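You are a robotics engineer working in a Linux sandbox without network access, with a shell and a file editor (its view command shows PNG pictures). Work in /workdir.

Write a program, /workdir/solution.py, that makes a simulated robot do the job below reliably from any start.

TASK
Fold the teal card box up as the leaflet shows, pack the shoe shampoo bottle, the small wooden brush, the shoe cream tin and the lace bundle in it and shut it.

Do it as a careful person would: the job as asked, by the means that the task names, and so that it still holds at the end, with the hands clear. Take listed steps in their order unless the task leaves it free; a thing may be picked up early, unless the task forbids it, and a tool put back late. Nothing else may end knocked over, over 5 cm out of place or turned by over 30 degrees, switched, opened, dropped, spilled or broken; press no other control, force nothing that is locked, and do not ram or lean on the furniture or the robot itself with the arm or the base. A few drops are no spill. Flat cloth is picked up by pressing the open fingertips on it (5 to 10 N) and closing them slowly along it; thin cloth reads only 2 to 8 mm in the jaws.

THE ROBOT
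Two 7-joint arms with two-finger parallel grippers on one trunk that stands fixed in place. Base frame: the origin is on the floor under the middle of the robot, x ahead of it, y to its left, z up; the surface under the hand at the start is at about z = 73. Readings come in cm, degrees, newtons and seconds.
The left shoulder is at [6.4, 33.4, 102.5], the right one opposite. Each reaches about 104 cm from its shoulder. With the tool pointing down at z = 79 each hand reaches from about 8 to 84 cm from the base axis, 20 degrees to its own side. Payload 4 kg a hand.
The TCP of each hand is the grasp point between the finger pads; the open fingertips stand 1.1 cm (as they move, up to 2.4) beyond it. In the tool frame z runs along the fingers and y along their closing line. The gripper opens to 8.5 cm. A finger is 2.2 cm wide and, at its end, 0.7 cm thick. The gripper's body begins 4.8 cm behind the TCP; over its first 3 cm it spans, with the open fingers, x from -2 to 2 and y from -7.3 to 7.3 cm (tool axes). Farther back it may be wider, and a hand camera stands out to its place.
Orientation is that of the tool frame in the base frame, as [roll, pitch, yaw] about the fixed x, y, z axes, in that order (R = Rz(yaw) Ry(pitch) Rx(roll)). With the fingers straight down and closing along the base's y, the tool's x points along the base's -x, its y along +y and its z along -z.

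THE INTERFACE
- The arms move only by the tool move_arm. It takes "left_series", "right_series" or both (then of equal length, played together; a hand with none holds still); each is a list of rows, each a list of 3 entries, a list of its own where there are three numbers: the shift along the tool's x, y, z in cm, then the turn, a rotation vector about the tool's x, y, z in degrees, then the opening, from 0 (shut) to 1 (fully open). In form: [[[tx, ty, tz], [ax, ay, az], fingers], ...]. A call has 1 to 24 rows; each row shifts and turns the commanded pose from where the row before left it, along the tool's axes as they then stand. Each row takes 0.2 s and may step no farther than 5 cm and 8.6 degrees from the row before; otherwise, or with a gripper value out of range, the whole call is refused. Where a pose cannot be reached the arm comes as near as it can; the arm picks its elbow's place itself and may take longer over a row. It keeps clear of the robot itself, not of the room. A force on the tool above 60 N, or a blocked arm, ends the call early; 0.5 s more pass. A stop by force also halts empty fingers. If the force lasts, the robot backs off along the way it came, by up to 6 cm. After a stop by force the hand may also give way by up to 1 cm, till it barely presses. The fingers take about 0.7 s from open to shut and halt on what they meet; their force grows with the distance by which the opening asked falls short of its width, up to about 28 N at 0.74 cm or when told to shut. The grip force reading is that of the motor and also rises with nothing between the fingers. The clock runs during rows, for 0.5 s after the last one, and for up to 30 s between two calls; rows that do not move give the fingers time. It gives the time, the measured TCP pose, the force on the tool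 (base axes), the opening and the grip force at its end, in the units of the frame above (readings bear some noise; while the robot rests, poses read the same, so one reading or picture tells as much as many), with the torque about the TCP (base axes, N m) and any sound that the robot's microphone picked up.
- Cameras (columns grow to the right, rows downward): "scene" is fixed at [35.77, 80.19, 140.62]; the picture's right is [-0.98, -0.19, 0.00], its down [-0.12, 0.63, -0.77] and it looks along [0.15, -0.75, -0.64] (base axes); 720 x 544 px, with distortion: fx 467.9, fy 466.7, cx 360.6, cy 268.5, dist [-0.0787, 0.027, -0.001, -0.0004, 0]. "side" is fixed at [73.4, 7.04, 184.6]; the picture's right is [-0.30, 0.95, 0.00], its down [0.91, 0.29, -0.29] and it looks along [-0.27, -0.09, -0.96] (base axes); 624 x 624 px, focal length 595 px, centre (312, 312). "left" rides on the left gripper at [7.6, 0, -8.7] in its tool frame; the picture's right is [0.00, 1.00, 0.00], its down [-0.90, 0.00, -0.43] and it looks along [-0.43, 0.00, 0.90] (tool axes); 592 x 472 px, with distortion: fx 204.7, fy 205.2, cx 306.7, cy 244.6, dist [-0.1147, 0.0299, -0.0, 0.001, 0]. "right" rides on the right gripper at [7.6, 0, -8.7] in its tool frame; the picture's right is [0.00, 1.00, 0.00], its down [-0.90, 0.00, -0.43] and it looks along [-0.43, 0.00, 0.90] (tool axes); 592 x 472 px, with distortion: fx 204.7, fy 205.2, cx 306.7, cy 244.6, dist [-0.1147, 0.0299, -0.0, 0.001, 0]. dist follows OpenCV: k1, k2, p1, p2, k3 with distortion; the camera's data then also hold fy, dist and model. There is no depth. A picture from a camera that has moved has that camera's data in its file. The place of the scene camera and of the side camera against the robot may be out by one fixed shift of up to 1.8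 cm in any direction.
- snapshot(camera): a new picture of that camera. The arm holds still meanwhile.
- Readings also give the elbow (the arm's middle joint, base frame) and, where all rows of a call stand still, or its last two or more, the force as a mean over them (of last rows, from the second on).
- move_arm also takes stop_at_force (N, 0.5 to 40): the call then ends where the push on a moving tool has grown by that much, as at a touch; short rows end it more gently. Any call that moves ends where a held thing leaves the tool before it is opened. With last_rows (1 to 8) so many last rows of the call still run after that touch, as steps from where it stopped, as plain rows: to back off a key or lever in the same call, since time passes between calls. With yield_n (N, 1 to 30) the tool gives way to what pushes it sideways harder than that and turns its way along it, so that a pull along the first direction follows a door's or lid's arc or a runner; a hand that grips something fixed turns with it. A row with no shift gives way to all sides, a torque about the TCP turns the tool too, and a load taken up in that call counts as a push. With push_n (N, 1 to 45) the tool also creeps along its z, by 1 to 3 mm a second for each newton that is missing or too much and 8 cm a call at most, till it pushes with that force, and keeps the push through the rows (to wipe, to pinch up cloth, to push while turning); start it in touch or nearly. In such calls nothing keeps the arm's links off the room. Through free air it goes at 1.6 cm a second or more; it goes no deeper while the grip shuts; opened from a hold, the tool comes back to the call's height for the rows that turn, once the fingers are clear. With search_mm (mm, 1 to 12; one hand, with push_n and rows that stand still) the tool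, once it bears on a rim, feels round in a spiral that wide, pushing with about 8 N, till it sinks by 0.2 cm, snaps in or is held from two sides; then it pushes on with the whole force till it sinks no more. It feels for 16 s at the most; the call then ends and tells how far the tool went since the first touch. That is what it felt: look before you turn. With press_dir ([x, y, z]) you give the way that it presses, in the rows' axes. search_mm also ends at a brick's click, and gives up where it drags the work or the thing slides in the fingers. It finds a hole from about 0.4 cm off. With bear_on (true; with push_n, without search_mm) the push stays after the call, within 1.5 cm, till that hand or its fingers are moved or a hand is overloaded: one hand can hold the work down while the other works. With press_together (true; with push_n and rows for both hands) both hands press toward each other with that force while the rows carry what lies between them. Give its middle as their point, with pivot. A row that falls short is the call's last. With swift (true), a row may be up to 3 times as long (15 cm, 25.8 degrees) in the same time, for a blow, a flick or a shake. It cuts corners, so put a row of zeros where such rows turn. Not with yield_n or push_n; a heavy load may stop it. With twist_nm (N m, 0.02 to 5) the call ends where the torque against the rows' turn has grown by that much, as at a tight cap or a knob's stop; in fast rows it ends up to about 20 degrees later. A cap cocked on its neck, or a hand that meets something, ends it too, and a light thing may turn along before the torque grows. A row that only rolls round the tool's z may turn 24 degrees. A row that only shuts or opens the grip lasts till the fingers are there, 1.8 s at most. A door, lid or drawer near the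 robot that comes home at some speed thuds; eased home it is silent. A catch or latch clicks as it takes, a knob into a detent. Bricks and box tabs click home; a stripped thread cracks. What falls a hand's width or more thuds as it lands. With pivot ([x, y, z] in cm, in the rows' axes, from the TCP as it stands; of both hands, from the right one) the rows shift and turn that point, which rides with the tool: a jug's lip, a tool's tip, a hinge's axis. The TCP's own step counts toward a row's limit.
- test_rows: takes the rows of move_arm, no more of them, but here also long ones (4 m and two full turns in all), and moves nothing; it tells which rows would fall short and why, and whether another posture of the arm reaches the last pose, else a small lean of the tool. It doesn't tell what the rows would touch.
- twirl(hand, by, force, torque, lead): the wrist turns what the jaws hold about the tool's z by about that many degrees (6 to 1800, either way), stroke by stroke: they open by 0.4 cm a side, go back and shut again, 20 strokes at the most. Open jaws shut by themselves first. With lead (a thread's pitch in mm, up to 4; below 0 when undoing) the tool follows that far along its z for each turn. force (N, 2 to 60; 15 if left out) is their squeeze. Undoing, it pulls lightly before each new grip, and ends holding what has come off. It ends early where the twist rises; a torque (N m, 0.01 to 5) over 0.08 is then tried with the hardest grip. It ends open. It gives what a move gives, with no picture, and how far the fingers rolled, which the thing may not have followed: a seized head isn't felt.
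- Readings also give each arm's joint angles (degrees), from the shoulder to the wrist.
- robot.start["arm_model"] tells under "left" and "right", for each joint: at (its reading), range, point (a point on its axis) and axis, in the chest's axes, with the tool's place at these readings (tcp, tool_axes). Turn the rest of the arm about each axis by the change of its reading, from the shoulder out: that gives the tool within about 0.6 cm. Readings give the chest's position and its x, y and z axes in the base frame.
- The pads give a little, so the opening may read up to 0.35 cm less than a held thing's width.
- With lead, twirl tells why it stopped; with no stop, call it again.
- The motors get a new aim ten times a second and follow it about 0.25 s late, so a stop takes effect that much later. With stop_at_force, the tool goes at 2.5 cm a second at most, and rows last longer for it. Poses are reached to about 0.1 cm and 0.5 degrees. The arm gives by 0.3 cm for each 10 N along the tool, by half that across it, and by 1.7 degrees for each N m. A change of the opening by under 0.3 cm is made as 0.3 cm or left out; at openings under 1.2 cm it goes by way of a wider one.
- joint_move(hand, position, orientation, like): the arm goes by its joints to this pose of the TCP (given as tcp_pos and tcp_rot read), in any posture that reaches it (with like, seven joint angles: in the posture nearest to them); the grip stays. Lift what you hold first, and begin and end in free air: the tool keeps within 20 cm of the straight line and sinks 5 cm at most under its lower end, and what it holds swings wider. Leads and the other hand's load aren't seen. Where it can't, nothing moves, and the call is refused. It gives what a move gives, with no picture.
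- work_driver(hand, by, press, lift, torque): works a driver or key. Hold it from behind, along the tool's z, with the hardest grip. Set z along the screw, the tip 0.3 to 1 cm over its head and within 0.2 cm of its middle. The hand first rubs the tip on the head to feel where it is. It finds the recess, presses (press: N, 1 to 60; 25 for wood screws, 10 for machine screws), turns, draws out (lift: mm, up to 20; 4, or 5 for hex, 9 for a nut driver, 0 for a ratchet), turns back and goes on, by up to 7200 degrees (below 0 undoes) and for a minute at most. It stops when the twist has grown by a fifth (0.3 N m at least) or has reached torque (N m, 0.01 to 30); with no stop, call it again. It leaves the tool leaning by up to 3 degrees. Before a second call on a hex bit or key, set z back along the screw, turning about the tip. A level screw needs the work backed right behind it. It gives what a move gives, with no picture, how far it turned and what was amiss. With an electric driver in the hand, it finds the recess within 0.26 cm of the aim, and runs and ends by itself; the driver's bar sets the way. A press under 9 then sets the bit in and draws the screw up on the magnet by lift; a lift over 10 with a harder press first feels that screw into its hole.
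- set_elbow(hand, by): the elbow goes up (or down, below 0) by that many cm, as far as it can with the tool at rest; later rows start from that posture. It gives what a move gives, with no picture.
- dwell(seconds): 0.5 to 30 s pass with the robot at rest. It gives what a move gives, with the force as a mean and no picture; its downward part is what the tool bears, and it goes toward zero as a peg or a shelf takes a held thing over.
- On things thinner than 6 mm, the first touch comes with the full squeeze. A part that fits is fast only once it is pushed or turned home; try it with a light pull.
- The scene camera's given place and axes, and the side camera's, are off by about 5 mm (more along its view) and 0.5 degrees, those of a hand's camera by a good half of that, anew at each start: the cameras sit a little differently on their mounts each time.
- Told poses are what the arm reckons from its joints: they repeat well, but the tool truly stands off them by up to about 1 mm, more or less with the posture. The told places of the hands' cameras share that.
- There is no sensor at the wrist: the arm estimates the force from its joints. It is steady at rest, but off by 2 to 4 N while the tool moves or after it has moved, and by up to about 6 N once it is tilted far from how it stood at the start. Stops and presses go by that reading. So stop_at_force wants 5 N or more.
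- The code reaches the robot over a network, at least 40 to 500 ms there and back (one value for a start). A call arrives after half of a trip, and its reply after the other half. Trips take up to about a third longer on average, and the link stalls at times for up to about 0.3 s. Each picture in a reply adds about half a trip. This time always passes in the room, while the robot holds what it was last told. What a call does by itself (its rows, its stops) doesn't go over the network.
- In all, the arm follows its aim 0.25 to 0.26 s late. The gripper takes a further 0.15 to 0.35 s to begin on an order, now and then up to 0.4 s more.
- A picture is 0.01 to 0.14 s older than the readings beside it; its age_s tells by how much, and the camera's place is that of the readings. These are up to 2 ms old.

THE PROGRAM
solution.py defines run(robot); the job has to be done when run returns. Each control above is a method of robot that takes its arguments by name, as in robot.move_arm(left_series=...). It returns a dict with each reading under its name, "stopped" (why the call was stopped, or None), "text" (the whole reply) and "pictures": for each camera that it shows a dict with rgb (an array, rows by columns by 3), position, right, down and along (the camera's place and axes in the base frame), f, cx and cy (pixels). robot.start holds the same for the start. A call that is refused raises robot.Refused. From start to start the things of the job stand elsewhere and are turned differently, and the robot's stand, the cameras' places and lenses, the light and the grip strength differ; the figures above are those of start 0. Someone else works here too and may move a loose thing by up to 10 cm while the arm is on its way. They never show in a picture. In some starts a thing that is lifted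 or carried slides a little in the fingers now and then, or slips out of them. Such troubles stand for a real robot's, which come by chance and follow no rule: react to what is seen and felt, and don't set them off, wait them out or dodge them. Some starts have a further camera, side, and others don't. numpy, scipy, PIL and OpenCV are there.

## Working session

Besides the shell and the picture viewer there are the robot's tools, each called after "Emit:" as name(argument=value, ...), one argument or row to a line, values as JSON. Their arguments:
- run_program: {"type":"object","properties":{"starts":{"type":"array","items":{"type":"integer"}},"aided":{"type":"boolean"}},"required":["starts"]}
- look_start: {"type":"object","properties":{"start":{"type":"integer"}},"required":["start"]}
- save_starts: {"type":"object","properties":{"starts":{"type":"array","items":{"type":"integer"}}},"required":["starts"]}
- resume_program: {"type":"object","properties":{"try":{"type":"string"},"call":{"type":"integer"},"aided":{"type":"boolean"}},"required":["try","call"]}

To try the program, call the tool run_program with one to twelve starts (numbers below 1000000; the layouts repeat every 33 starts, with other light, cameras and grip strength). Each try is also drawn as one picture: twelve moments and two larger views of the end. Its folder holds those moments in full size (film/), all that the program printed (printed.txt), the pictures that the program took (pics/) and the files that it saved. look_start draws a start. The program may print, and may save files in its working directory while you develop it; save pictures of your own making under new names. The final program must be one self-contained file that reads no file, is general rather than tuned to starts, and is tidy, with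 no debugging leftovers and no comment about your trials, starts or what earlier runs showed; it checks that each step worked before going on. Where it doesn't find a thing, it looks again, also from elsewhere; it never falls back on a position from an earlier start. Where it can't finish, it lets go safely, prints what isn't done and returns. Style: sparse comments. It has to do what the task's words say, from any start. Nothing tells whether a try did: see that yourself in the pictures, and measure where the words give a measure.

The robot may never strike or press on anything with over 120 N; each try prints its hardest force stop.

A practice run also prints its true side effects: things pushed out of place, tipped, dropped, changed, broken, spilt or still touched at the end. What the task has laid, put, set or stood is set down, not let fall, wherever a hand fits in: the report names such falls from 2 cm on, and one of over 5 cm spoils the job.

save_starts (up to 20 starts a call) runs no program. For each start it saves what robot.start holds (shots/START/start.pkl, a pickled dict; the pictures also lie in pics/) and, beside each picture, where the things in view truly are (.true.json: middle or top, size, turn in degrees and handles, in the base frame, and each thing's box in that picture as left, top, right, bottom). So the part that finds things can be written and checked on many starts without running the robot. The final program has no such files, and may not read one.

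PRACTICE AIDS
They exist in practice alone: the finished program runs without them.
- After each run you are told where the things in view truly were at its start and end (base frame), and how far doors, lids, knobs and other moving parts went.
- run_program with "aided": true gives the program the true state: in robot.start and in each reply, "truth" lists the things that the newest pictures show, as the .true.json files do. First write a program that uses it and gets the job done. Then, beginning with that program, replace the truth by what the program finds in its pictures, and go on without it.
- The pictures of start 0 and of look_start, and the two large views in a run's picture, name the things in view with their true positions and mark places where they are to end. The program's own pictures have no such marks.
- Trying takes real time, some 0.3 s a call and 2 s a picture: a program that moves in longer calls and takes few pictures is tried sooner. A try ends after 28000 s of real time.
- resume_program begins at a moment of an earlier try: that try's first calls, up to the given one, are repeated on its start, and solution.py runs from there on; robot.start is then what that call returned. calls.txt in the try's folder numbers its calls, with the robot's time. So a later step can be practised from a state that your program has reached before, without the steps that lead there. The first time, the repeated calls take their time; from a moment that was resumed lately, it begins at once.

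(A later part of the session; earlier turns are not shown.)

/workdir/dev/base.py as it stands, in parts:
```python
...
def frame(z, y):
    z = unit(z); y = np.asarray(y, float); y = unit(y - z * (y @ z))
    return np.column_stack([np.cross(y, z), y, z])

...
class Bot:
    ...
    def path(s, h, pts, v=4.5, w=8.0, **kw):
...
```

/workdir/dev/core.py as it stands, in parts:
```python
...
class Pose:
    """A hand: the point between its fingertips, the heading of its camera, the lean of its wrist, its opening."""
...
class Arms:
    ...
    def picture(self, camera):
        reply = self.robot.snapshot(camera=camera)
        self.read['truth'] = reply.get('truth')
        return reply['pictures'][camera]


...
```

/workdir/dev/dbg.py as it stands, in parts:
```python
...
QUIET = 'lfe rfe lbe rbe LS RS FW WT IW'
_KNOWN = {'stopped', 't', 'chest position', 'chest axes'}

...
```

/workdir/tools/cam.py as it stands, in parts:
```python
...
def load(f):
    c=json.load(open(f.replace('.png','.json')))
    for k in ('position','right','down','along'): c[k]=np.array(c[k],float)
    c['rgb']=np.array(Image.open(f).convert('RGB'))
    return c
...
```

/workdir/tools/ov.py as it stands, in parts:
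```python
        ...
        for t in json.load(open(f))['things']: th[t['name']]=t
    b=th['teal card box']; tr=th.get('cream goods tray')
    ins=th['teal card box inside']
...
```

View /workdir/view/s.png

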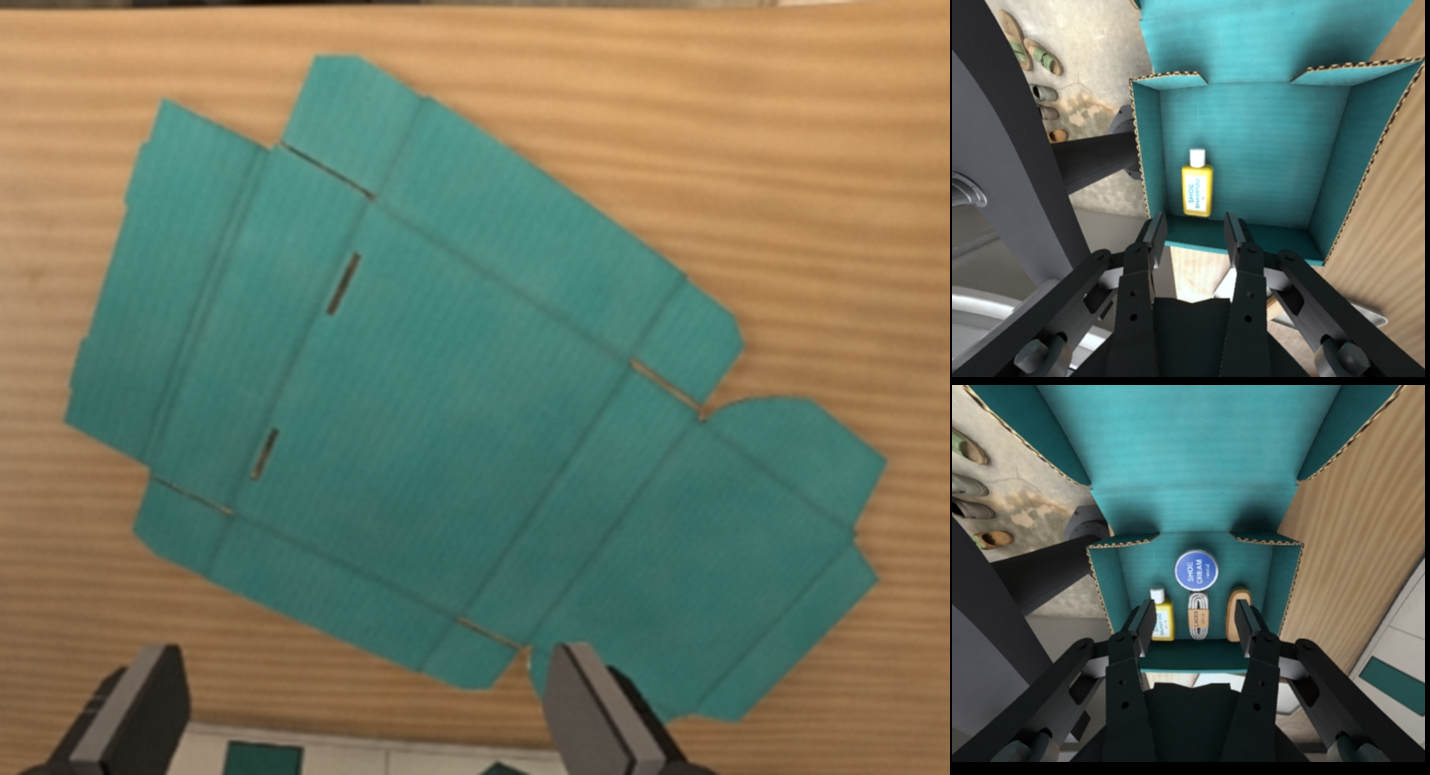

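```bash
mkdir -p /workdir/src; cd /workdir/src; cat > a_head.py <<'E'
"""Folds the teal card box, packs the four goods in it and shuts it."""
import math
import re

import cv2
import numpy as np
from scipy import ndimage, optimize
from scipy.spatial.transform import Rotation

HANDS = ('left', 'right')
OTHER = {'left': 'right', 'right': 'left'}
SHOULDER = {'left': np.array([6.4, 33.4, 102.5]), 'right': np.array([6.4, -33.4, 102.5])}
FULL = 8.5
TABLE = 73.0
UP = np.array([0.0, 0.0, 1.0])


class Trouble(Exception):
    pass


def sin(deg):
    return math.sin(math.radians(deg))


def cos(deg):
    return math.cos(math.radians(deg))


def wrap(deg):
    return (deg + 180.0) % 360.0 - 180.0


def turn(vector):
    return Rotation.from_rotvec(np.asarray(vector, float), degrees=True).as_matrix()


def rotvec(matrix):
    return Rotation.from_matrix(matrix).as_rotvec(degrees=True)


def way(deg):
    return np.array([cos(deg), sin(deg), 0.0])


class Frame:
    """Level axes on the table."""

    def __init__(self, x, y, yaw):
        self.origin = np.array([x, y, TABLE], float)
        self.yaw = float(yaw)
        self.axes = turn([0, 0, yaw])

    def point(self, *p):
        return self.origin + self.axes @ np.array(p, float)

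    def local(self, p):
        return (np.asarray(p, float) - self.origin) @ self.axes

    def pose(self, tip, heading, lean=(0.0, 0.0), width=0.0):
        return Pose(self.point(*tip), heading + self.yaw, self.axes[:2, :2] @ np.array(lean, float), width)

    def at(self, x, y, yaw):
        return Frame(*self.point(x, y, 0)[:2], self.yaw + yaw)


E
cat > b_card.py <<'E'
# The blank in its own axes: x across it, y from the front wall to the lid.
CARD = 0.3


class Panel:
    def __init__(self, parent, hinge, outward, outline):
        self.parent, self.outward = parent, outward
        self.hinge = np.array([*hinge, CARD / 2])
        corners = np.array(outline, float)
        if cv2.contourArea(corners.astype(np.float32), True) < 0:
            corners = corners[::-1]
        rim, out = [], []
        for a, b in zip(corners, np.roll(corners, -1, 0)):
            length = np.linalg.norm(b - a)
            count = max(1, round(length / 0.8))
            rim += [a + (b - a) * (i + 0.5) / count for i in range(count)]
            out += [[(b - a)[1] / length, -(b - a)[0] / length, 0.0]] * count
        self.rim = np.c_[rim, np.full(len(rim), CARD / 2)]
        self.out = np.array(out)
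        self.border = np.array([[*(a + (b - a) * k / 4), CARD / 2]
                                for a, b in zip(corners, np.roll(corners, -1, 0)) for k in range(4)])
        low, high = corners.min(0), corners.max(0)
        count = np.maximum(np.round((high - low) / 2.8), 1).astype(int)
        grid = (np.stack(np.meshgrid(*map(np.arange, count)), -1).reshape(-1, 2) + 0.5) * (high - low) / count + low
        inside = [p for p in grid if cv2.pointPolygonTest(corners.astype(np.float32), tuple(p), False) > 0]
        self.inside = np.c_[inside, np.full(len(inside), CARD / 2)]


def mirrored(half):
    return half + [(-x, y) for x, y in reversed(half)]


def cut_panels():
    panels = {
        'floor': Panel(None, (0, 0), 0, mirrored([(10.15, -9.16), (10.15, 9.15)])),
        'front': Panel('floor', (0, -9.16), -90, mirrored([(10.15, -9.16), (10.15, -14.97)])),
        'top': Panel('front', (0, -14.97), -90, mirrored([(9.8, -14.97), (9.8, -15.65)])),
        'inner': Panel('top', (0, -15.65), -90, mirrored(
            [(9.8, -15.65), (9.5, -21.35), (7.2, -21.35), (7.1, -21.7), (3.8, -21.7), (3.7, -21.35)])),
        'back': Panel('floor', (0, 9.15), 90, mirrored([(10.15, 9.15), (10.15, 14.96)])),
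        'lid': Panel('back', (0, 14.96), 90, mirrored([(9.7, 14.96), (9.7, 32.25)])),
        'flap': Panel('lid', (0, 32.25), 90, mirrored([(9.1, 32.25), (8.2, 37.6)]))}
    wing = [(9.7, 15.6), (11.9, 16.6), (13.6, 18.5), (14.8, 21.0), (14.8, 29.8), (9.7, 31.7)]
    ear = [(10.4, 8.82), (15.85, 8.82), (15.85, 12.8), (14.8, 14.85), (10.4, 14.85)]
    for s in (1, -1):
        panels['side', s] = Panel('floor', (s * 10.15, 0), 90 - s * 90,
                                  [(s * x, y) for x, y in ((10.15, -8.82), (15.95, -8.82), (15.95, 8.82), (10.15, 8.82))])
        panels['wing', s] = Panel('lid', (s * 9.7, 25.5), 90 - s * 90, [(s * x, y) for x, y in wing])
        for e in (1, -1):
            panels['ear', s, e] = Panel(('side', s), (s * 13, e * 8.82), e * 90, [(s * x, e * y) for x, y in ear])
    return panels


PANELS = cut_panels()


class Box(Frame):
    """Where the blank lies and how far each panel is folded up."""

    def __init__(self, x, y, yaw, folds=None):
        super().__init__(x, y, yaw)
        self.folds = dict(folds or dict.fromkeys(PANELS, 0.0))

    def moved(self, x, y, yaw):
        return Box(x, y, yaw, self.folds)

    def crease(self, name):
        """Axes on a panel's crease, with x pointing out along the flat panel."""
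        return self.at(*PANELS[name].hinge[:2], PANELS[name].outward)

    def placed(self):
        """For each panel the rotation and shift from the flat blank to the base frame."""
        out = {None: (self.axes, self.origin)}
        for name, panel in PANELS.items():
            axes, shift = out[panel.parent]
            if self.folds[name]:
                fold = turn(way(panel.outward - 90) * self.folds[name])
                axes, shift = axes @ fold, shift + axes @ (panel.hinge - fold @ panel.hinge)
            out[name] = axes, shift
        del out[None]
        return out

    def points(self, kind):
        return np.vstack([getattr(PANELS[name], kind) @ axes.T + shift for name, (axes, shift) in self.placed().items()])


E
cat > c_view.py <<'E'
class View:
    """A picture and its camera. The correction is a shift and a turn of the camera on its mount."""

    def __init__(self, camera, picture, correction=np.zeros(6)):
        self.camera = camera
        self.told = np.array(picture['position'], float), np.array([picture[k] for k in ('right', 'down', 'along')], float)
        self.focal = np.array([picture['f'], picture.get('fy') or picture['f']])
        self.centre = np.array([picture['cx'], picture['cy']])
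        self.dist = np.zeros(5) if picture.get('dist') is None else np.array(picture['dist'], float)
        self.rgb = cv2.GaussianBlur(np.asarray(picture['rgb'])[..., :3].astype(np.float32), (0, 0), 0.6)
        red, green, blue = np.moveaxis(self.rgb, 2, 0)
        self.teal = (green - red) / (green + red + 20)
        self.warm = (red - blue) / (red + blue + 20)
        self.correct(correction)

    def correct(self, correction):
        self.position = self.told[0] + correction[:3] @ self.told[1]
        self.axes = turn(correction[3:]) @ self.told[1]

    def project(self, points):
        d = (np.asarray(points, float) - self.position) @ self.axes.T
        depth = np.maximum(d[..., 2], 1e-3)
        x, y = d[..., 0] / depth, d[..., 1] / depth
        far = np.maximum(np.hypot(x, y) / 2.4, 1)
        x, y = x / far, y / far
        k1, k2, p1, p2, k3 = self.dist
        r2 = x * x + y * y
        scale = 1 + r2 * (k1 + r2 * (k2 + r2 * k3))
        return np.stack([x * scale + 2 * p1 * x * y + p2 * (r2 + 2 * x * x),
                         y * scale + p1 * (r2 + 2 * y * y) + 2 * p2 * x * y], -1) * self.focal + self.centre

    def sample(self, image, pixels, outside=0.0):
        pixels = pixels.astype(np.float32)
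        return cv2.remap(image, pixels[..., 0], pixels[..., 1], cv2.INTER_LINEAR,
                         borderMode=cv2.BORDER_CONSTANT, borderValue=[outside] * 3)

    def rim_points(self, box):
        """The rims of the panels' faces that look toward this camera, and the outward directions there."""
        rims, outs, borders = [], [], []
        for name, (axes, shift) in box.placed().items():
            panel = PANELS[name]
            facing = (self.position - axes @ panel.hinge - shift) @ axes[:, 2]
            shift = shift + axes[:, 2] * math.copysign(CARD / 2, facing)
            rims.append(panel.rim @ axes.T + shift)
            outs.append(panel.out @ axes.T)
            borders.append(panel.border @ axes.T + shift)
        return np.vstack(rims), np.vstack(outs), borders

    def match(self, box, reach):
        """Pairs the model's outline with the teal outline in the picture, up to reach (cm) away."""
        rims, outs, borders = self.rim_points(box)
        mask = np.zeros(self.teal.shape, np.uint8)
        for border in borders:
            cv2.fillPoly(mask, [np.round(self.project(border) * 8).astype(np.int32)], 1, shift=3)
        pixels = self.project(rims)
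        normals = np.vstack([axes[:, 2] + 0 * PANELS[name].rim for name, (axes, _) in box.placed().items()])
        along = self.project(rims + np.cross(normals, outs) * 0.1) - pixels
        across = along[:, ::-1] * [1, -1] / np.maximum(np.linalg.norm(along, axis=1, keepdims=True), 1e-9)
        across *= np.sign(np.sum(across * (self.project(rims + outs * 0.1) - pixels), 1, keepdims=True))
        probe = pixels[:, None] + across[:, None] * np.array([2.5, 4.5])[:, None]
        index = np.flatnonzero(self.sample(mask.astype(np.float32), probe, 1.0).max(1) < 0.3)
        if not len(index):
            return index, pixels[index], across[index], 0
        pixels, across = pixels[index], across[index]
        scale = self.focal[0] / np.linalg.norm(rims[index] - self.position, axis=1)
        limit = np.clip(reach * scale, 2, 40)
        steps = np.arange(-limit.max() - 2, limit.max() + 2.1, 0.5)
        line = pixels[:, None] + across[:, None] * steps[:, None]
        teal = self.sample(self.teal, line, np.nan)
        light = self.sample(self.rgb, line).sum(2)
        inner, outer = teal[:, :-8], teal[:, 8:]
        fall = np.nan_to_num(teal[:, 2:-6] - teal[:, 6:-2])
        steps = steps[4:-4]
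        good = (inner > 0.1) & (outer < 0.06) & (light[:, 8:] > 0.45 * light[:, :-8]) & (abs(steps) <= limit[:, None])
        good[:, 1:-1] &= (fall[:, 1:-1] >= fall[:, :-2]) & (fall[:, 1:-1] >= fall[:, 2:]) & (fall[:, 1:-1] > 0.05)
        good[:, [0, -1]] = False
        rows = np.flatnonzero(good.any(1))
        best = np.where(good, abs(steps), np.inf).argmin(1)[rows]
        a, b, c = (fall[rows, best + k] for k in (-1, 0, 1))
        offset = steps[best] + 0.25 * (a - c) / np.minimum(a - 2 * b + c, -1e-6)
        return index[rows], pixels[rows] + across[rows] * offset[:, None], across[rows], len(index)


def search_box(views, box, shift, swing):
    """Tries places within shift (cm) and swing (degrees) for the one that covers most teal and least wood."""
    body = (box.points('inside') - box.origin) @ box.axes
    maps = [np.clip(v.teal / 0.15, 0, 1) - np.clip((v.warm - 0.1) / 0.1, 0, 1) for v in views]
    while True:
        step = max(shift / 8, 0.5)
        grid = np.arange(-shift, shift + 1e-6, step)
        places = box.origin + np.array([(x, y, 0) for x in grid for y in grid])
        best = []
        for yaw in box.yaw + np.linspace(-swing, swing, 2 * math.ceil(swing / step / 2.5) + 1):
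            points = places[:, None] + body @ turn([0, 0, yaw]).T
            score = sum(v.sample(m, v.project(points)).mean(1) for v, m in zip(views, maps))
            best.append((score.max(), *places[score.argmax()][:2], yaw))
        box = box.moved(*max(best)[1:])
        if step <= 1:
            return box
        shift, swing = step * 1.5, min(swing, step * 4)


def fit_box(views, box, loose=None, reach=2.0, corrections=None):
    """Fits the box's place, the folds in loose (name: doubt in degrees) and, if given, the cameras' corrections.

    The result's seen is the length of outline that fits, its doubt the largest uncertainty of its place (both cm).
    """
    loose = loose or {}
    cameras = list(corrections or {})
    prior = np.r_[box.origin[:2], box.yaw, 0.0, [box.folds[n] for n in loose], np.zeros(6 * len(cameras))]
    spread = np.r_[3.0, 3.0, 8.0, 0.1, list(loose.values()), np.full(6 * len(cameras), 0.15)]

    def unpack(p):
        for view in views:
            if view.camera in cameras:
                corrections[view.camera] = p[4 + len(loose):].reshape(-1, 6)[cameras.index(view.camera)]
                view.correct(corrections[view.camera])
        return Box(*p[:3], {**box.folds, **dict(zip(loose, p[4:]))})

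    def misses(p, matches):
        model = unpack(p)
        return np.concatenate([np.sum((v.project(v.rim_points(model)[0][index]) - goal) * across, 1) + p[3]
                               for v, (index, goal, across, _) in zip(views, matches)])

    p = prior.copy()
    for near in [r for r in (reach, reach, reach * 0.7, reach * 0.5, reach * 0.3) if r > 0.5] + [0.5, 0.4, 0.4]:
        matches = [view.match(unpack(p), near) for view in views]
        miss = misses(p, matches)
        slope = np.stack([(misses(p + d, matches) - miss) / 0.01 for d in np.eye(len(p)) * 0.01], 1)
        change = np.zeros(len(p))
        for width in (near * 6, near * 3, near * 2, near * 2):
            weight = 1 / (1 + ((miss + slope @ change) / width) ** 2) ** 2
            normal = slope.T @ (slope * weight[:, None]) + np.diag(spread ** -2.0)
            change = np.linalg.solve(normal, (prior - p) / spread ** 2 - slope.T @ (miss * weight))
        p = p + change
    result = unpack(p)
    doubt = np.sqrt(np.diag(np.linalg.inv(normal)))
    result.seen = 0.8 * np.sum(abs(misses(p, matches)) < 1.2)
    result.share = result.seen / max(0.8 * sum(m[3] for m in matches), 1)
    result.doubt = max(doubt[0], doubt[1], doubt[2] / 4)
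    result.fold_doubt = dict(zip(loose, doubt[4:]))
    return result


E
cat > /workdir/tools/lib.py <<'E'
import json,pickle,glob,time,sys
sys.path.insert(0,'/workdir/tools')
for f in sorted(glob.glob('/workdir/src/[a-y]_*.py')): exec(compile(open(f).read(),f,'exec'))
from PIL import Image
def loadpic(f):
    c=json.load(open(f.replace('.png','.json'))); c['rgb']=np.array(Image.open(f).convert('RGB')); return c
def loadview(f,corr=np.zeros(6)): return View(f.split('_')[-1][:-4],loadpic(f),corr)
def truths(n):
    out={}
    for f in glob.glob('/workdir/shots/%d/pics/*.true.json'%n):
        d=json.load(open(f)); d=d if isinstance(d,list) else d['things']
        out.update({t['name']:t for t in d})
    return out
def overlay(v,box,scale=2):
    im=cv2.resize(np.clip(v.rgb,0,255).astype(np.uint8),None,fx=scale,fy=scale,interpolation=cv2.INTER_CUBIC)
    for b in v.rim_points(box)[2]:
        cv2.polylines(im,[np.round(((v.project(b)+0.5)*scale-0.5)*8).astype(np.int32)],True,(255,0,0),1,cv2.LINE_AA,3)
    idx,goal,ac,n=v.match(box,0.4)
    for g in goal: cv2.circle(im,tuple(np.round((g+0.5)*scale-0.5).astype(int)),1,(255,255,0),-1)
    return im
E
cd /workdir; cat > /tmp/t1.py <<'E'
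exec(open('/workdir/tools/lib.py').read())
acc=0;cnt=0
X,Y=np.meshgrid(np.arange(-18,18,.04),np.arange(40,-24,-.04))
for n in range(33):
    T=truths(n)['teal card box']
    vs=[loadview('shots/%d/pics/000_%s.png'%(n,c)) for c in ('left','right')]
    t=time.time()
    b=search_box(vs,Box(55,18,0),28,180); t1=time.time()
    cor={'left':np.zeros(6),'right':np.zeros(6)}
    r=fit_box(vs,b,corrections=cor)
    print(n,(b.origin[:2]-T['centre'][:2]).round(1),round(wrap(b.yaw-T['yaw']),1),'|',(r.origin[:2]-T['centre'][:2]).round(2),round(wrap(r.yaw-T['yaw']),1),'seen %.0f %.2f doubt %.2f'%(r.seen,r.share,r.doubt),'%.1f %.1f'%(t1-t,time.time()-t1))
    for v in vs:
        P=r.origin+np.stack([X,Y,0*X+.3],-1)@r.axes.T
        px=v.project(P); im=v.sample(v.rgb,px)
        w=(np.linalg.norm(P-v.position,axis=2)/40)**-8*(im.sum(2)>200)
        acc=acc+im*w[...,None]; cnt=cnt+w
np.save('/tmp/mean.npy',acc/np.maximum(cnt,1e-9)[...,None])
E
python3 /tmp/t1.py
```

```text
0 [-0.2  0. ] -0.6 | [-0.13  0.31] -0.1 seen 199 0.90 doubt 0.15 0.5 0.1
1 [0.2 0.1] 0.8 | [-0.04 -0.03] 0.1 seen 285 0.95 doubt 0.13 0.4 0.1
2 [-0.1 -0.8] -0.4 | [ 0.33 -0.06] 0.2 seen 301 0.82 doubt 0.14 0.5 0.1
3 [-0.2 -0.4] 0.7 | [0.03 0.22] 0.3 seen 240 0.91 doubt 0.13 0.4 0.1
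4 [-0.6  0.1] -1.6 | [0.01 0.11] -0.2 seen 236 0.95 doubt 0.13 0.5 0.1
5 [-0.6 -0.3] 0.0 | [0.02 0.34] -0.3 seen 234 0.89 doubt 0.14 0.5 0.1
6 [-0.5 -0.8] 1.1 | [ 0.01 -0.38] 0.1 seen 282 0.84 doubt 0.13 0.5 0.1
7 [ 0.1 -0.8] -0.2 | [ 0.08 -0.21] -0.5 seen 268 0.96 doubt 0.15 0.5 0.1
8 [0.2 0.2] -0.3 | [-0.22  0.22] 0.2 seen 256 0.89 doubt 0.13 0.5 0.1
9 [-9.  12.4] 179.2 | [-9.49 12.74] 179.8 seen 90 0.32 doubt 0.17 0.4 0.1
10 [-0.7 -0.4] 0.4 | [-0.11  0.13] 0.3 seen 336 0.92 doubt 0.13 0.5 0.1
11 [ -5.3 -15.3] 177.4 | [ -6.06 -14.98] 177.3 seen 95 0.34 doubt 0.14 0.5 0.1
12 [-0.3 -0.6] -0.7 | [0.07 0.1 ] -0.0 seen 291 0.87 doubt 0.14 0.5 0.1
13 [ 0.5 -0.2] -0.9 | [0.04 0.02] 0.3 seen 285 0.93 doubt 0.13 0.5 0.1
14 [0.1 0.1] 0.1 | [-0.12  0.17] 0.1 seen 231 0.94 doubt 0.14 0.5 0.1
15 [ -1.  -15.9] 179.7 | [ -1.35 -15.75] 176.8 seen 82 0.27 doubt 0.15 0.4 0.1
16 [ -7.5 -13.9] 177.8 | [ -8.04 -13.9 ] 178.1 seen 78 0.32 doubt 0.18 0.4 0.1
17 [ -1.  -15.8] 179.9 | [ -0.53 -15.99] -178.3 seen 78 0.27 doubt 0.15 0.5 0.1
18 [ 0.1 -0. ] -0.3 | [0.18 0.31] -0.0 seen 240 0.82 doubt 0.13 0.5 0.1
19 [-0.3  0.2] 0.8 | [0.34 0.69] 0.2 seen 322 0.89 doubt 0.14 0.5 0.1
20 [ 0.  -0.9] -0.6 | [ 0.12 -0.03] -0.4 seen 310 0.90 doubt 0.13 0.4 0.1
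21 [-0.4 -0. ] 1.2 | [-0.43  0.49] 0.5 seen 283 0.88 doubt 0.14 0.4 0.1
22 [ -3.3 -15.6] 179.5 | [ -3.86 -15.53] 177.8 seen 70 0.23 doubt 0.14 0.5 0.1
23 [-0.6 -0.3] 0.7 | [-0.1   0.23] 0.3 seen 290 0.92 doubt 0.14 0.5 0.1
24 [-0.4 -0.3] -0.3 | [-0.37  0.35] 0.5 seen 226 0.94 doubt 0.14 0.4 0.1
25 [ 0.7 -0.4] 0.1 | [-0.13  0.22] -0.5 seen 213 0.91 doubt 0.13 0.5 0.1
26 [-0.8 -0.5] -0.0 | [-0.   -0.02] -0.5 seen 289 0.91 doubt 0.13 0.5 0.1
27 [0.  0.3] 0.3 | [-0.07  0.21] 0.4 seen 210 0.85 doubt 0.16 0.5 0.1
28 [-0.2 -0.2] 0.5 | [-0.03  0.  ] 0.5 seen 234 0.92 doubt 0.14 0.5 0.1
29 [-0.7 -0.8] 1.2 | [0.07 0.09] 0.5 seen 274 0.85 doubt 0.14 0.5 0.1
30 [ -4.  -15.1] 177.9 | [ -4.71 -15.35] 177.2 seen 105 0.33 doubt 0.15 0.5 0.1
31 [ 0.1 -0.3] 1.2 | [-0.44  0.19] 0.2 seen 267 0.97 doubt 0.14 0.5 0.1
32 [-0.  0.] -0.2 | [-0.09  0.04] -0.1 seen 305 0.86 doubt 0.13 0.5 0.1
```

```bash
cd /workdir; cat > /tmp/t1.py <<'E'
exec(open('/workdir/tools/lib.py').read())
ims=[]
X,Y=np.meshgrid(np.arange(-18,18,.04),np.arange(40,-24,-.04))
acc=0;cnt=0
for n in range(33):
    vs=[loadview('shots/%d/pics/000_%s.png'%(n,c)) for c in ('left','right','side')]
    T=truths(n)['teal card box']
    for v in vs:
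        cor={v.camera:np.zeros(6)}
        r=fit_box([v],Box(*T['centre'][:2],T['yaw']),corrections=cor)
        if r.seen<120: continue
        P=r.origin+np.stack([X,Y,0*X+.3],-1)@r.axes.T
        px=v.project(P); im=v.sample(v.rgb,px); te=v.sample(v.teal,px); wa=v.sample(v.warm,px)
        ok=ndimage.minimum_filter(((te>0.12)|(wa>0.15)|ndimage.maximum_filter(te>0.2,9)).astype(np.uint8),25)
        w=(np.linalg.norm(P-v.position,axis=2)/v.focal[0]*6)**-4*ok
        acc=acc+im*w[...,None]; cnt=cnt+w
m=acc/np.maximum(cnt,1e-9)[...,None]
np.save('/tmp/mean.npy',m)
te=(m[...,1]-m[...,0])/(m[...,1]+m[...,0]+20)
half=(te+te[:,::-1][:, np.r_[0,0:te.shape[1]-1]])/2
cs,_=cv2.findContours((half>0.1).astype(np.uint8),cv2.RETR_EXTERNAL,cv2.CHAIN_APPROX_NONE)
c=max(cs,key=len); c=cv2.approxPolyDP(c,1.6,True)[:,0]
print([(round(-18+.04*x,2),round(40-.04*y,2)) for x,y in c if x>=450])
im=np.clip(m*1.2,0,255).astype(np.uint8)
for p in PANELS.values():
    cv2.polylines(im,[np.round(np.c_[(p.border[:,0]+18)/.04,(40-p.border[:,1])/.04]*8).astype(np.int32)],True,(255,0,0),1,cv2.LINE_AA,3)
Image.fromarray(np.rot90(im)).save('view/s.png')
E
python3 /tmp/t1.py
```

```text
[(np.float64(4.16), np.float64(-20.96)), (np.float64(4.6), np.float64(-21.2)), (np.float64(6.68), np.float64(-21.24)), (np.float64(7.16), np.float64(-20.96)), (np.float64(9.08), np.float64(-20.84)), (np.float64(9.28), np.float64(-20.44)), (np.float64(9.2), np.float64(-19.56)), (np.float64(9.44), np.float64(-15.44)), (np.float64(9.76), np.float64(-15.12)), (np.float64(9.64), np.float64(-14.8)), (np.float64(10.04), np.float64(-14.4)), (np.float64(11.08), np.float64(-14.4)), (np.float64(11.32), np.float64(-14.48)), (np.float64(13.24), np.float64(-14.48)), (np.float64(14.04), np.float64(-14.64)), (np.float64(14.28), np.float64(-14.84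)), (np.float64(15.04), np.float64(-14.44)), (np.float64(15.6), np.float64(-13.2)), (np.float64(15.52), np.float64(-13.04)), (np.float64(15.6), np.float64(-12.52)), (np.float64(15.56), np.float64(-11.28)), (np.float64(15.72), np.float64(-9.8)), (np.float64(15.64), np.float64(-9.36)), (np.float64(15.72), np.float64(-9.28)), (np.float64(15.84), np.float64(-9.36)), (np.float64(15.8), np.float64(-8.72)), (np.float64(15.52), np.float64(-8.52)), (np.float64(15.72), np.float64(-8.4)), (np.float64(15.84), np.float64(-4.48)), (np.float64(15.72), np.float64(-3.2)), (np.float64(15.64), np.float64(-3.12)), (np.float64(15.72), np.float64(-1.64)), (np.float64(15.6), np.float64(-1.08)), (np.float64(15.56), np.float64(5.68)), (np.float64(15.8), np.float64(5.84)), (np.float64(15.6), np.float64(6.72)), (np.float64(15.56), np.float64(10.56)), (np.float64(15.68), np.float64(11.76)), (np.float64(15.64), np.float64(12.84)), (np.float64(14.96), np.float64(14.28)), (np.float64(14.4), np.float64(14.92)), (np.float64(13.88), np.float64(14.76)), (np.float64(13.72), np.float64(14.56)), (np.float64(11.28), np.float64(14.56)), (np.float64(10.92), np.float64(14.36)), (np.float64(10.4), np.float64(14.36)), (np.float64(9.8), np.float64(14.52)), (np.float64(9.48), np.float64(15.04)), (np.float64(9.52), np.float64(15.8)), (np.float64(10.28), np.float64(16.16)), (np.float64(10.8), np.float64(16.28)), (np.float64(11.36), np.float64(16.68)), (np.float64(12.4), np.float64(17.8)), (np.float64(12.92), np.float64(18.64)), (np.float64(13.36), np.float64(19.0)), (np.float64(13.68), np.float64(19.44)), (np.float64(14.56), np.float64(21.16)), (np.float64(14.52), np.float64(23.4)), (np.float64(14.6), np.float64(24.72)), (np.float64(14.48), np.float64(25.08)), (np.float64(14.44), np.float64(27.12)), (np.float64(14.48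), np.float64(27.52)), (np.float64(14.6), np.float64(27.68)), (np.float64(14.56), np.float64(28.96)), (np.float64(14.64), np.float64(29.4)), (np.float64(14.36), np.float64(29.8)), (np.float64(13.56), np.float64(30.24)), (np.float64(12.08), np.float64(30.56)), (np.float64(11.36), np.float64(31.0)), (np.float64(10.12), np.float64(31.48)), (np.float64(9.52), np.float64(32.08)), (np.float64(8.96), np.float64(32.96)), (np.float64(8.72), np.float64(34.16)), (np.float64(8.72), np.float64(35.08)), (np.float64(8.16), np.float64(36.84)), (np.float64(7.96), np.float64(37.12)), (np.float64(7.76), np.float64(37.16)), (np.float64(7.28), np.float64(37.52)), (np.float64(5.4), np.float64(37.64)), (np.float64(4.8), np.float64(37.36)), (np.float64(1.32), np.float64(37.28)), (np.float64(0.0), np.float64(37.12))]
```

View /workdir/view/s.png

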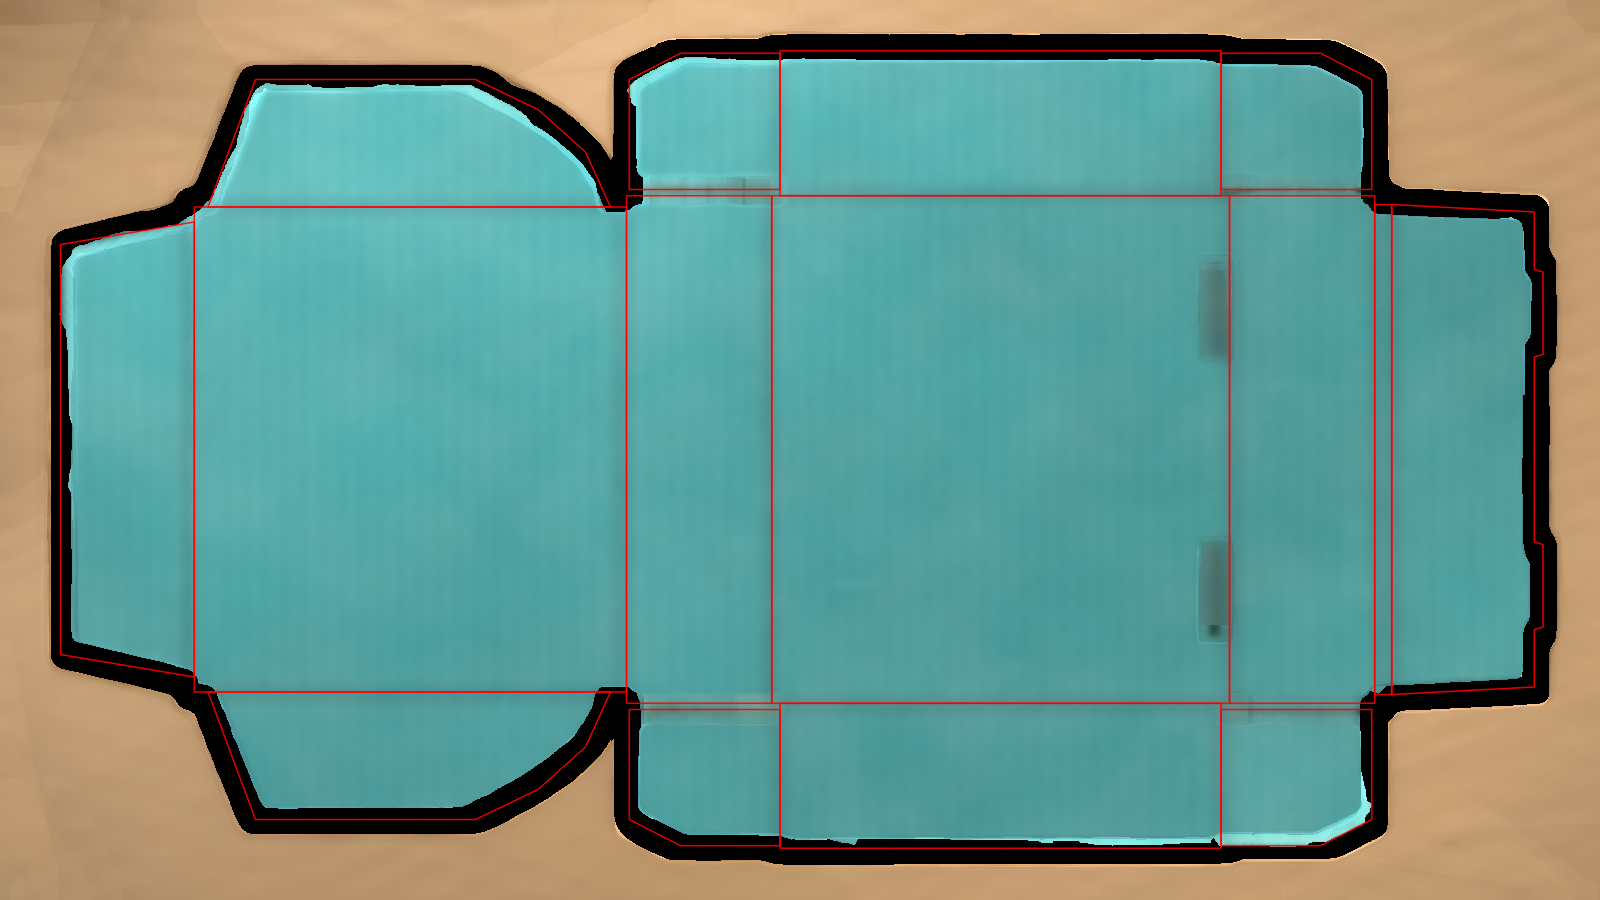

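```bash
cd /workdir; python3 - <<'E'
s=open('/tmp/t1.py').read()
s=s.replace("ok=ndimage.minimum_filter(((te>0.12)|(wa>0.15)|ndimage.maximum_filter(te>0.2,9)).astype(np.uint8),25)","ok=ndimage.minimum_filter((im.sum(2)>200).astype(np.uint8),25)")
s=s.replace("print([(round(-18+.04*x,2),round(40-.04*y,2)) for x,y in c if x>=450])","print(' '.join('(%.2f,%.2f)'%(-18+.04*x,40-.04*y) for x,y in c if x>=450))")
s=s.replace("if r.seen<120: continue","if r.seen<140: continue").replace("half>0.1","half>0.06")
open('/tmp/t1.py','w').write(s)
E
python3 /tmp/t1.py
```

```text
(3.68,-21.36) (4.36,-21.64) (6.96,-21.64) (7.64,-21.36) (9.32,-21.32) (9.60,-20.96) (9.84,-15.56) (10.00,-15.20) (10.44,-14.80) (10.92,-14.88) (14.60,-14.88) (15.00,-14.52) (15.64,-13.24) (15.80,-12.60) (15.80,-9.20) (16.00,-8.36) (16.00,8.64) (15.80,9.44) (15.80,12.92) (15.00,14.56) (14.68,14.84) (10.88,14.88) (10.36,14.60) (9.88,15.36) (9.88,15.52) (10.08,15.76) (10.68,15.92) (11.40,16.32) (12.56,17.44) (13.80,19.28) (14.68,21.04) (14.80,21.84) (14.76,29.60) (14.52,29.92) (10.20,31.64) (9.92,31.88) (9.76,32.32) (9.16,32.92) (8.24,36.92) (8.08,37.28) (7.84,37.44)
```

View /workdir/view/s.png

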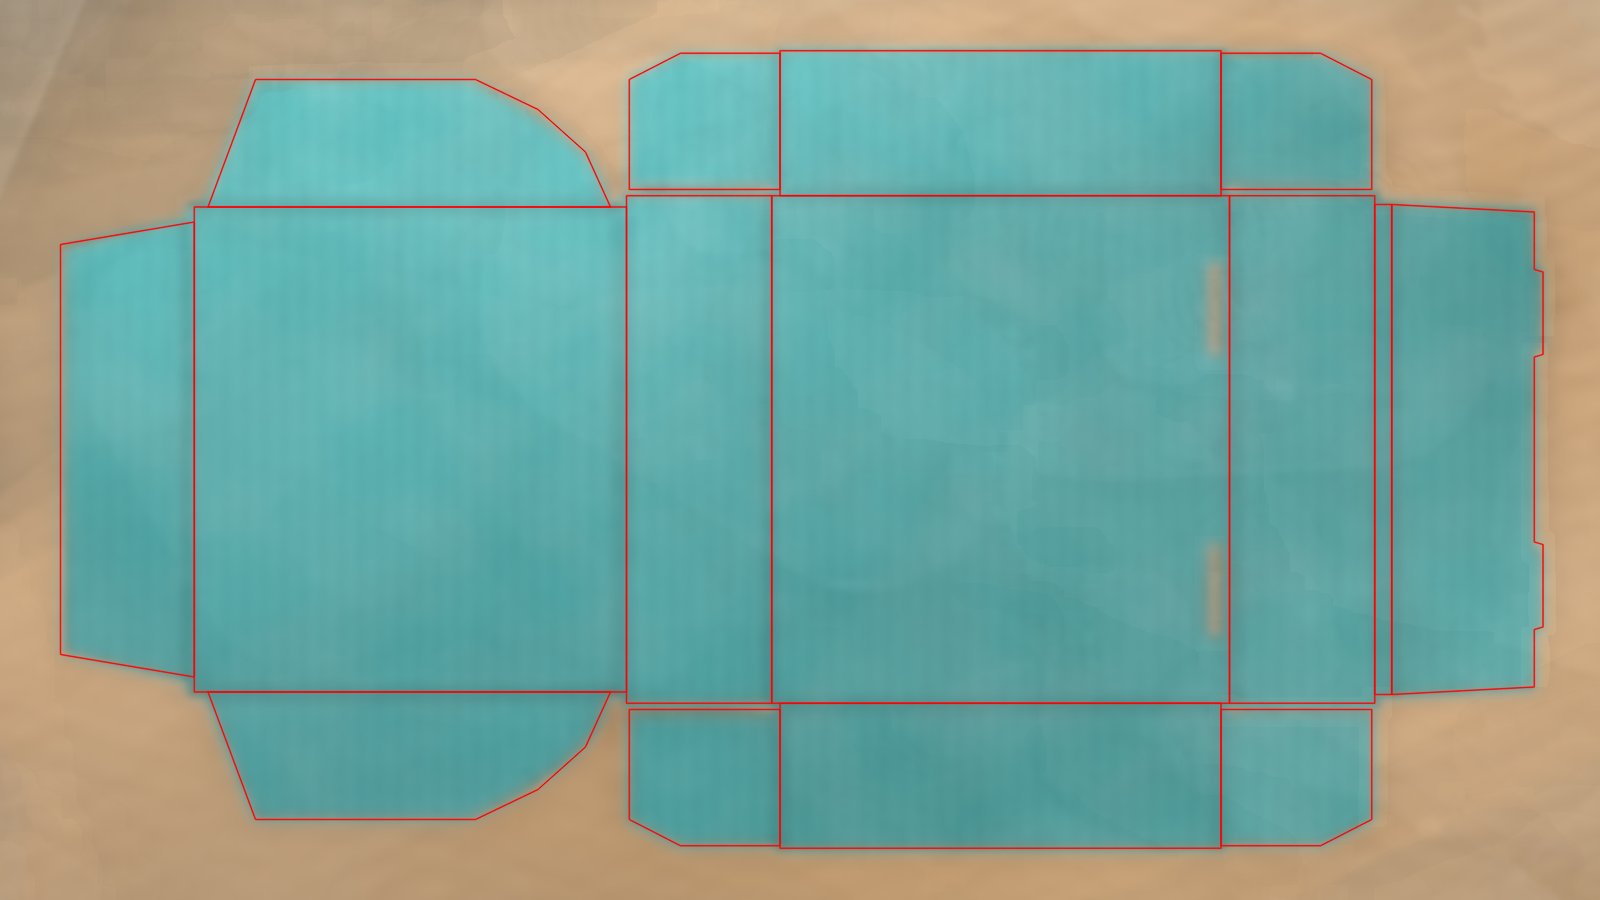

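```bash
cd /workdir; python3 - <<'E'
s=open('src/b_card.py').read()
s=s.replace("(7.2, -21.35), (7.1, -21.7), (3.8, -21.7), (3.7, -21.35)","(7.3, -21.35), (7.1, -21.68), (4.1, -21.68), (3.9, -21.35)")
s=s.replace("[(9.1, 32.25), (8.2, 37.6)]","[(9.25, 32.25), (8.1, 37.5)]")
s=s.replace("wing = [(9.7, 15.6), (11.9, 16.6), (13.6, 18.5), (14.8, 21.0), (14.8, 29.8), (9.7, 31.7)]","wing = [(9.7, 15.6), (11.4, 16.3), (12.6, 17.5), (13.8, 19.3), (14.8, 21.3), (14.8, 29.8), (9.7, 31.8)]")
open('src/b_card.py','w').write(s)
E
cat > /tmp/t2.py <<'E'
exec(open('/workdir/tools/lib.py').read())
def edge(vs):
    xs=np.arange(22,54,0.1); ys=np.arange(-40,50,1.0)
    best=[]
    for sl in np.arange(-6,6.1,0.5):
        P=np.stack(np.broadcast_arrays(xs[:,None]+ys*math.tan(math.radians(sl)),ys,TABLE),-1)
        sc=0
        for v in vs:
            w=v.sample(v.warm,v.project(P),np.nan); t=v.sample(v.teal,v.project(P),np.nan)
            d=np.where((t[:-8]<0.05)&(w[8:]>0.15),np.clip(w[8:]-w[:-8],-0.15,0.15),0)
            sc=sc+np.nan_to_num(d).mean(1)
        best.append((sc.max(),xs[sc.argmax()+4],sl))
    return max(best)
L={}
for n in range(33):
    T=truths(n); b=T['teal card box']; tr=T['cream goods tray']
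    vs=[loadview('shots/%d/pics/000_%s.png'%(n,c)) for c in ('left','right','side')]
    e=[edge([v]) for v in vs]
    F=Frame(*tr['centre'][:2],tr['yaw']); cs=np.array([F.point(a*6.25,c*13.75,0) for a in (1,-1) for c in (1,-1)])
    lf=[t for k,t in T.items() if 'leaf' in k]
    print(n,' '.join('%.1f/%+.1f'%(x[1],x[2]) for x in e),'box %.0f %.0f %.0f'%(*b['centre'][:2],b['yaw']),'tray %.0f %.0f %.0f'%(*tr['centre'][:2],tr['yaw']),'left %.0f x %.0f-%.0f'%(cs[:,1].max(),cs[:,0].min(),cs[:,0].max()), lf and 'leaf %.0f %.0f %.0f'%(*lf[0]['centre'][:2],lf[0]['yaw']))
print({k:(t.get('size')) for k,t in T.items() if 'teal' not in k})
E
python3 /tmp/t2.py
```

```text
0 29.1/+0.0 29.0/+0.0 28.2/+0.5 box 48 11 -22 tray 48 -40 122 left -27 x 33-63 []
1 44.3/+0.5 44.1/-0.5 44.2/+0.5 box 63 18 28 tray 67 -18 71 left -7 x 52-82 []
2 44.5/+0.0 43.5/+0.0 44.5/+0.0 box 67 29 143 tray 67 -21 -59 left -9 x 52-82 []
3 29.7/+0.0 29.5/+0.5 28.2/+0.0 box 52 18 -28 tray 59 -31 -92 left -24 x 45-73 []
4 34.0/+0.5 34.6/+0.5 35.1/+0.0 box 56 28 -7 tray 56 -23 -178 left -9 x 49-63 []
5 29.0/+0.0 38.5/+4.5 29.9/+0.0 box 50 19 -166 tray 49 -29 68 left -18 x 34-64 []
6 39.1/+0.0 39.4/+0.5 39.9/+0.0 box 60 20 -164 tray 58 -26 -102 left -17 x 44-73 []
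7 39.0/+0.5 39.7/+0.5 40.9/+0.0 box 61 24 -24 tray 62 -35 33 left -20 x 49-74 []
8 43.6/+0.5 44.3/+0.0 44.2/+0.0 box 64 22 12 tray 71 -25 -96 left -17 x 56-85 []
9 39.0/+0.0 39.7/+0.0 38.5/+0.0 box 60 29 32 tray 65 -29 -154 left -14 x 53-77 []Traceback (most recent call last):
  File "/tmp/t2.py", line 16, in <module>
    T=truths(n); b=T['teal card box']; tr=T['cream goods tray']
                                          ~^^^^^^^^^^^^^^^^^^^^
KeyError: 'cream goods tray'
```

```bash
cd /workdir; python3 - <<'E'
s=open('/tmp/t2.py').read()
s=s.replace("tr=T['cream goods tray']","tr=T.get('cream goods tray') or {'centre':(np.array(T['small wooden brush']['centre'])+T['shoe cream tin']['centre'])/2,'yaw':T['shoe cream tin']['yaw']}").replace("range(33)","range(10,33)")
open('/tmp/t2.py','w').write(s)
E
python3 /tmp/t2.py
```

```text
10 39.1/+0.5 39.2/+0.0 39.3/+0.0 box 58 18 178 tray 68 -28 100 left -20 x 53-82 []
11 34.3/+0.0 34.6/+0.5 33.4/+0.0 box 58 26 160 tray 57 -31 -37 left -16 x 44-70 []
12 39.6/+0.0 39.2/+0.0 38.6/+0.0 box 59 27 155 tray 65 -28 88 left -21 x 51-79 []
13 34.2/+0.5 34.3/+0.0 34.1/-0.5 box 50 31 -162 tray 53 -20 -100 left -11 x 38-67 []
14 44.1/+0.5 43.9/+0.0 43.2/+0.0 box 61 30 -4 tray 63 -24 178 left -10 x 56-70 []
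15 28.8/+0.0 29.0/+0.5 29.5/+0.0 box 43 23 178 tray 49 -29 -125 left -16 x 34-64 []
16 39.4/+0.0 38.5/+0.0 39.8/+0.0 box 57 26 151 tray 67 -28 102 left -19 x 53-82 []
17 39.4/+0.5 39.3/+0.0 39.5/+0.0 box 56 23 177 tray 62 -27 -106 left -17 x 47-77 []
18 39.6/+0.0 38.9/-0.5 40.3/+0.5 box 58 20 146 tray 67 -29 123 left -16 x 52-82 []
19 39.6/+0.5 39.5/+0.0 40.1/+0.0 box 62 24 155 tray 64 -31 9 left -16 x 56-72 []
20 44.5/+0.5 43.8/+0.5 44.7/+0.5 box 61 22 151 tray 74 -28 -91 left -21 x 61-88 []
21 43.9/+0.0 43.5/-0.5 43.2/+0.0 box 60 27 -157 tray 64 -23 -82 left -15 x 50-79 []
22 34.2/+0.0 34.3/+0.0 33.4/+0.5 box 53 10 168 tray 66 -42 8 left -28 x 58-74 []
23 43.4/+0.0 44.3/+0.0 44.4/+0.0 box 66 25 18 tray 70 -25 -4 left -11 x 63-77 []
24 33.9/+0.0 34.0/+0.5 34.6/+0.5 box 53 27 -27 tray 63 -29 -108 left -19 x 48-78 []
25 28.9/-1.5 29.6/+0.5 29.3/-0.5 box 44 21 10 tray 60 -21 91 left -14 x 46-73 []
26 44.3/+0.5 44.0/+0.0 44.0/+0.5 box 62 16 173 tray 63 -34 76 left -24 x 48-78 []
27 44.1/+0.0 42.6/-1.0 44.3/+0.0 box 62 27 147 tray 80 -34 -167 left -20 x 71-89 []
28 29.4/+0.0 52.7/-3.0 28.7/+0.5 box 47 26 -168 tray 66 -30 -97 left -22 x 51-80 []
29 38.8/+0.0 39.1/+0.0 38.8/+0.5 box 58 6 -168 tray 56 -41 -101 left -32 x 42-71 []
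30 39.0/+0.5 39.8/+0.0 40.2/+0.0 box 56 20 165 tray 68 -31 162 left -16 x 58-78 []
31 38.6/+0.5 39.0/+0.0 39.1/+0.0 box 56 28 30 tray 66 -29 -55 left -16 x 52-81 []
32 39.3/+0.0 39.3/+0.0 39.9/+0.5 box 56 11 149 tray 66 -37 104 left -28 x 52-81 []
{'shoe shampoo bottle': [9.0, 3.8, 2.1], 'small wooden brush': [9.0, 3.2, 2.3], 'shoe cream tin': [5.4, 5.4, 2.0], 'lace bundle': [8.4, 2.8, 1.8]}
```

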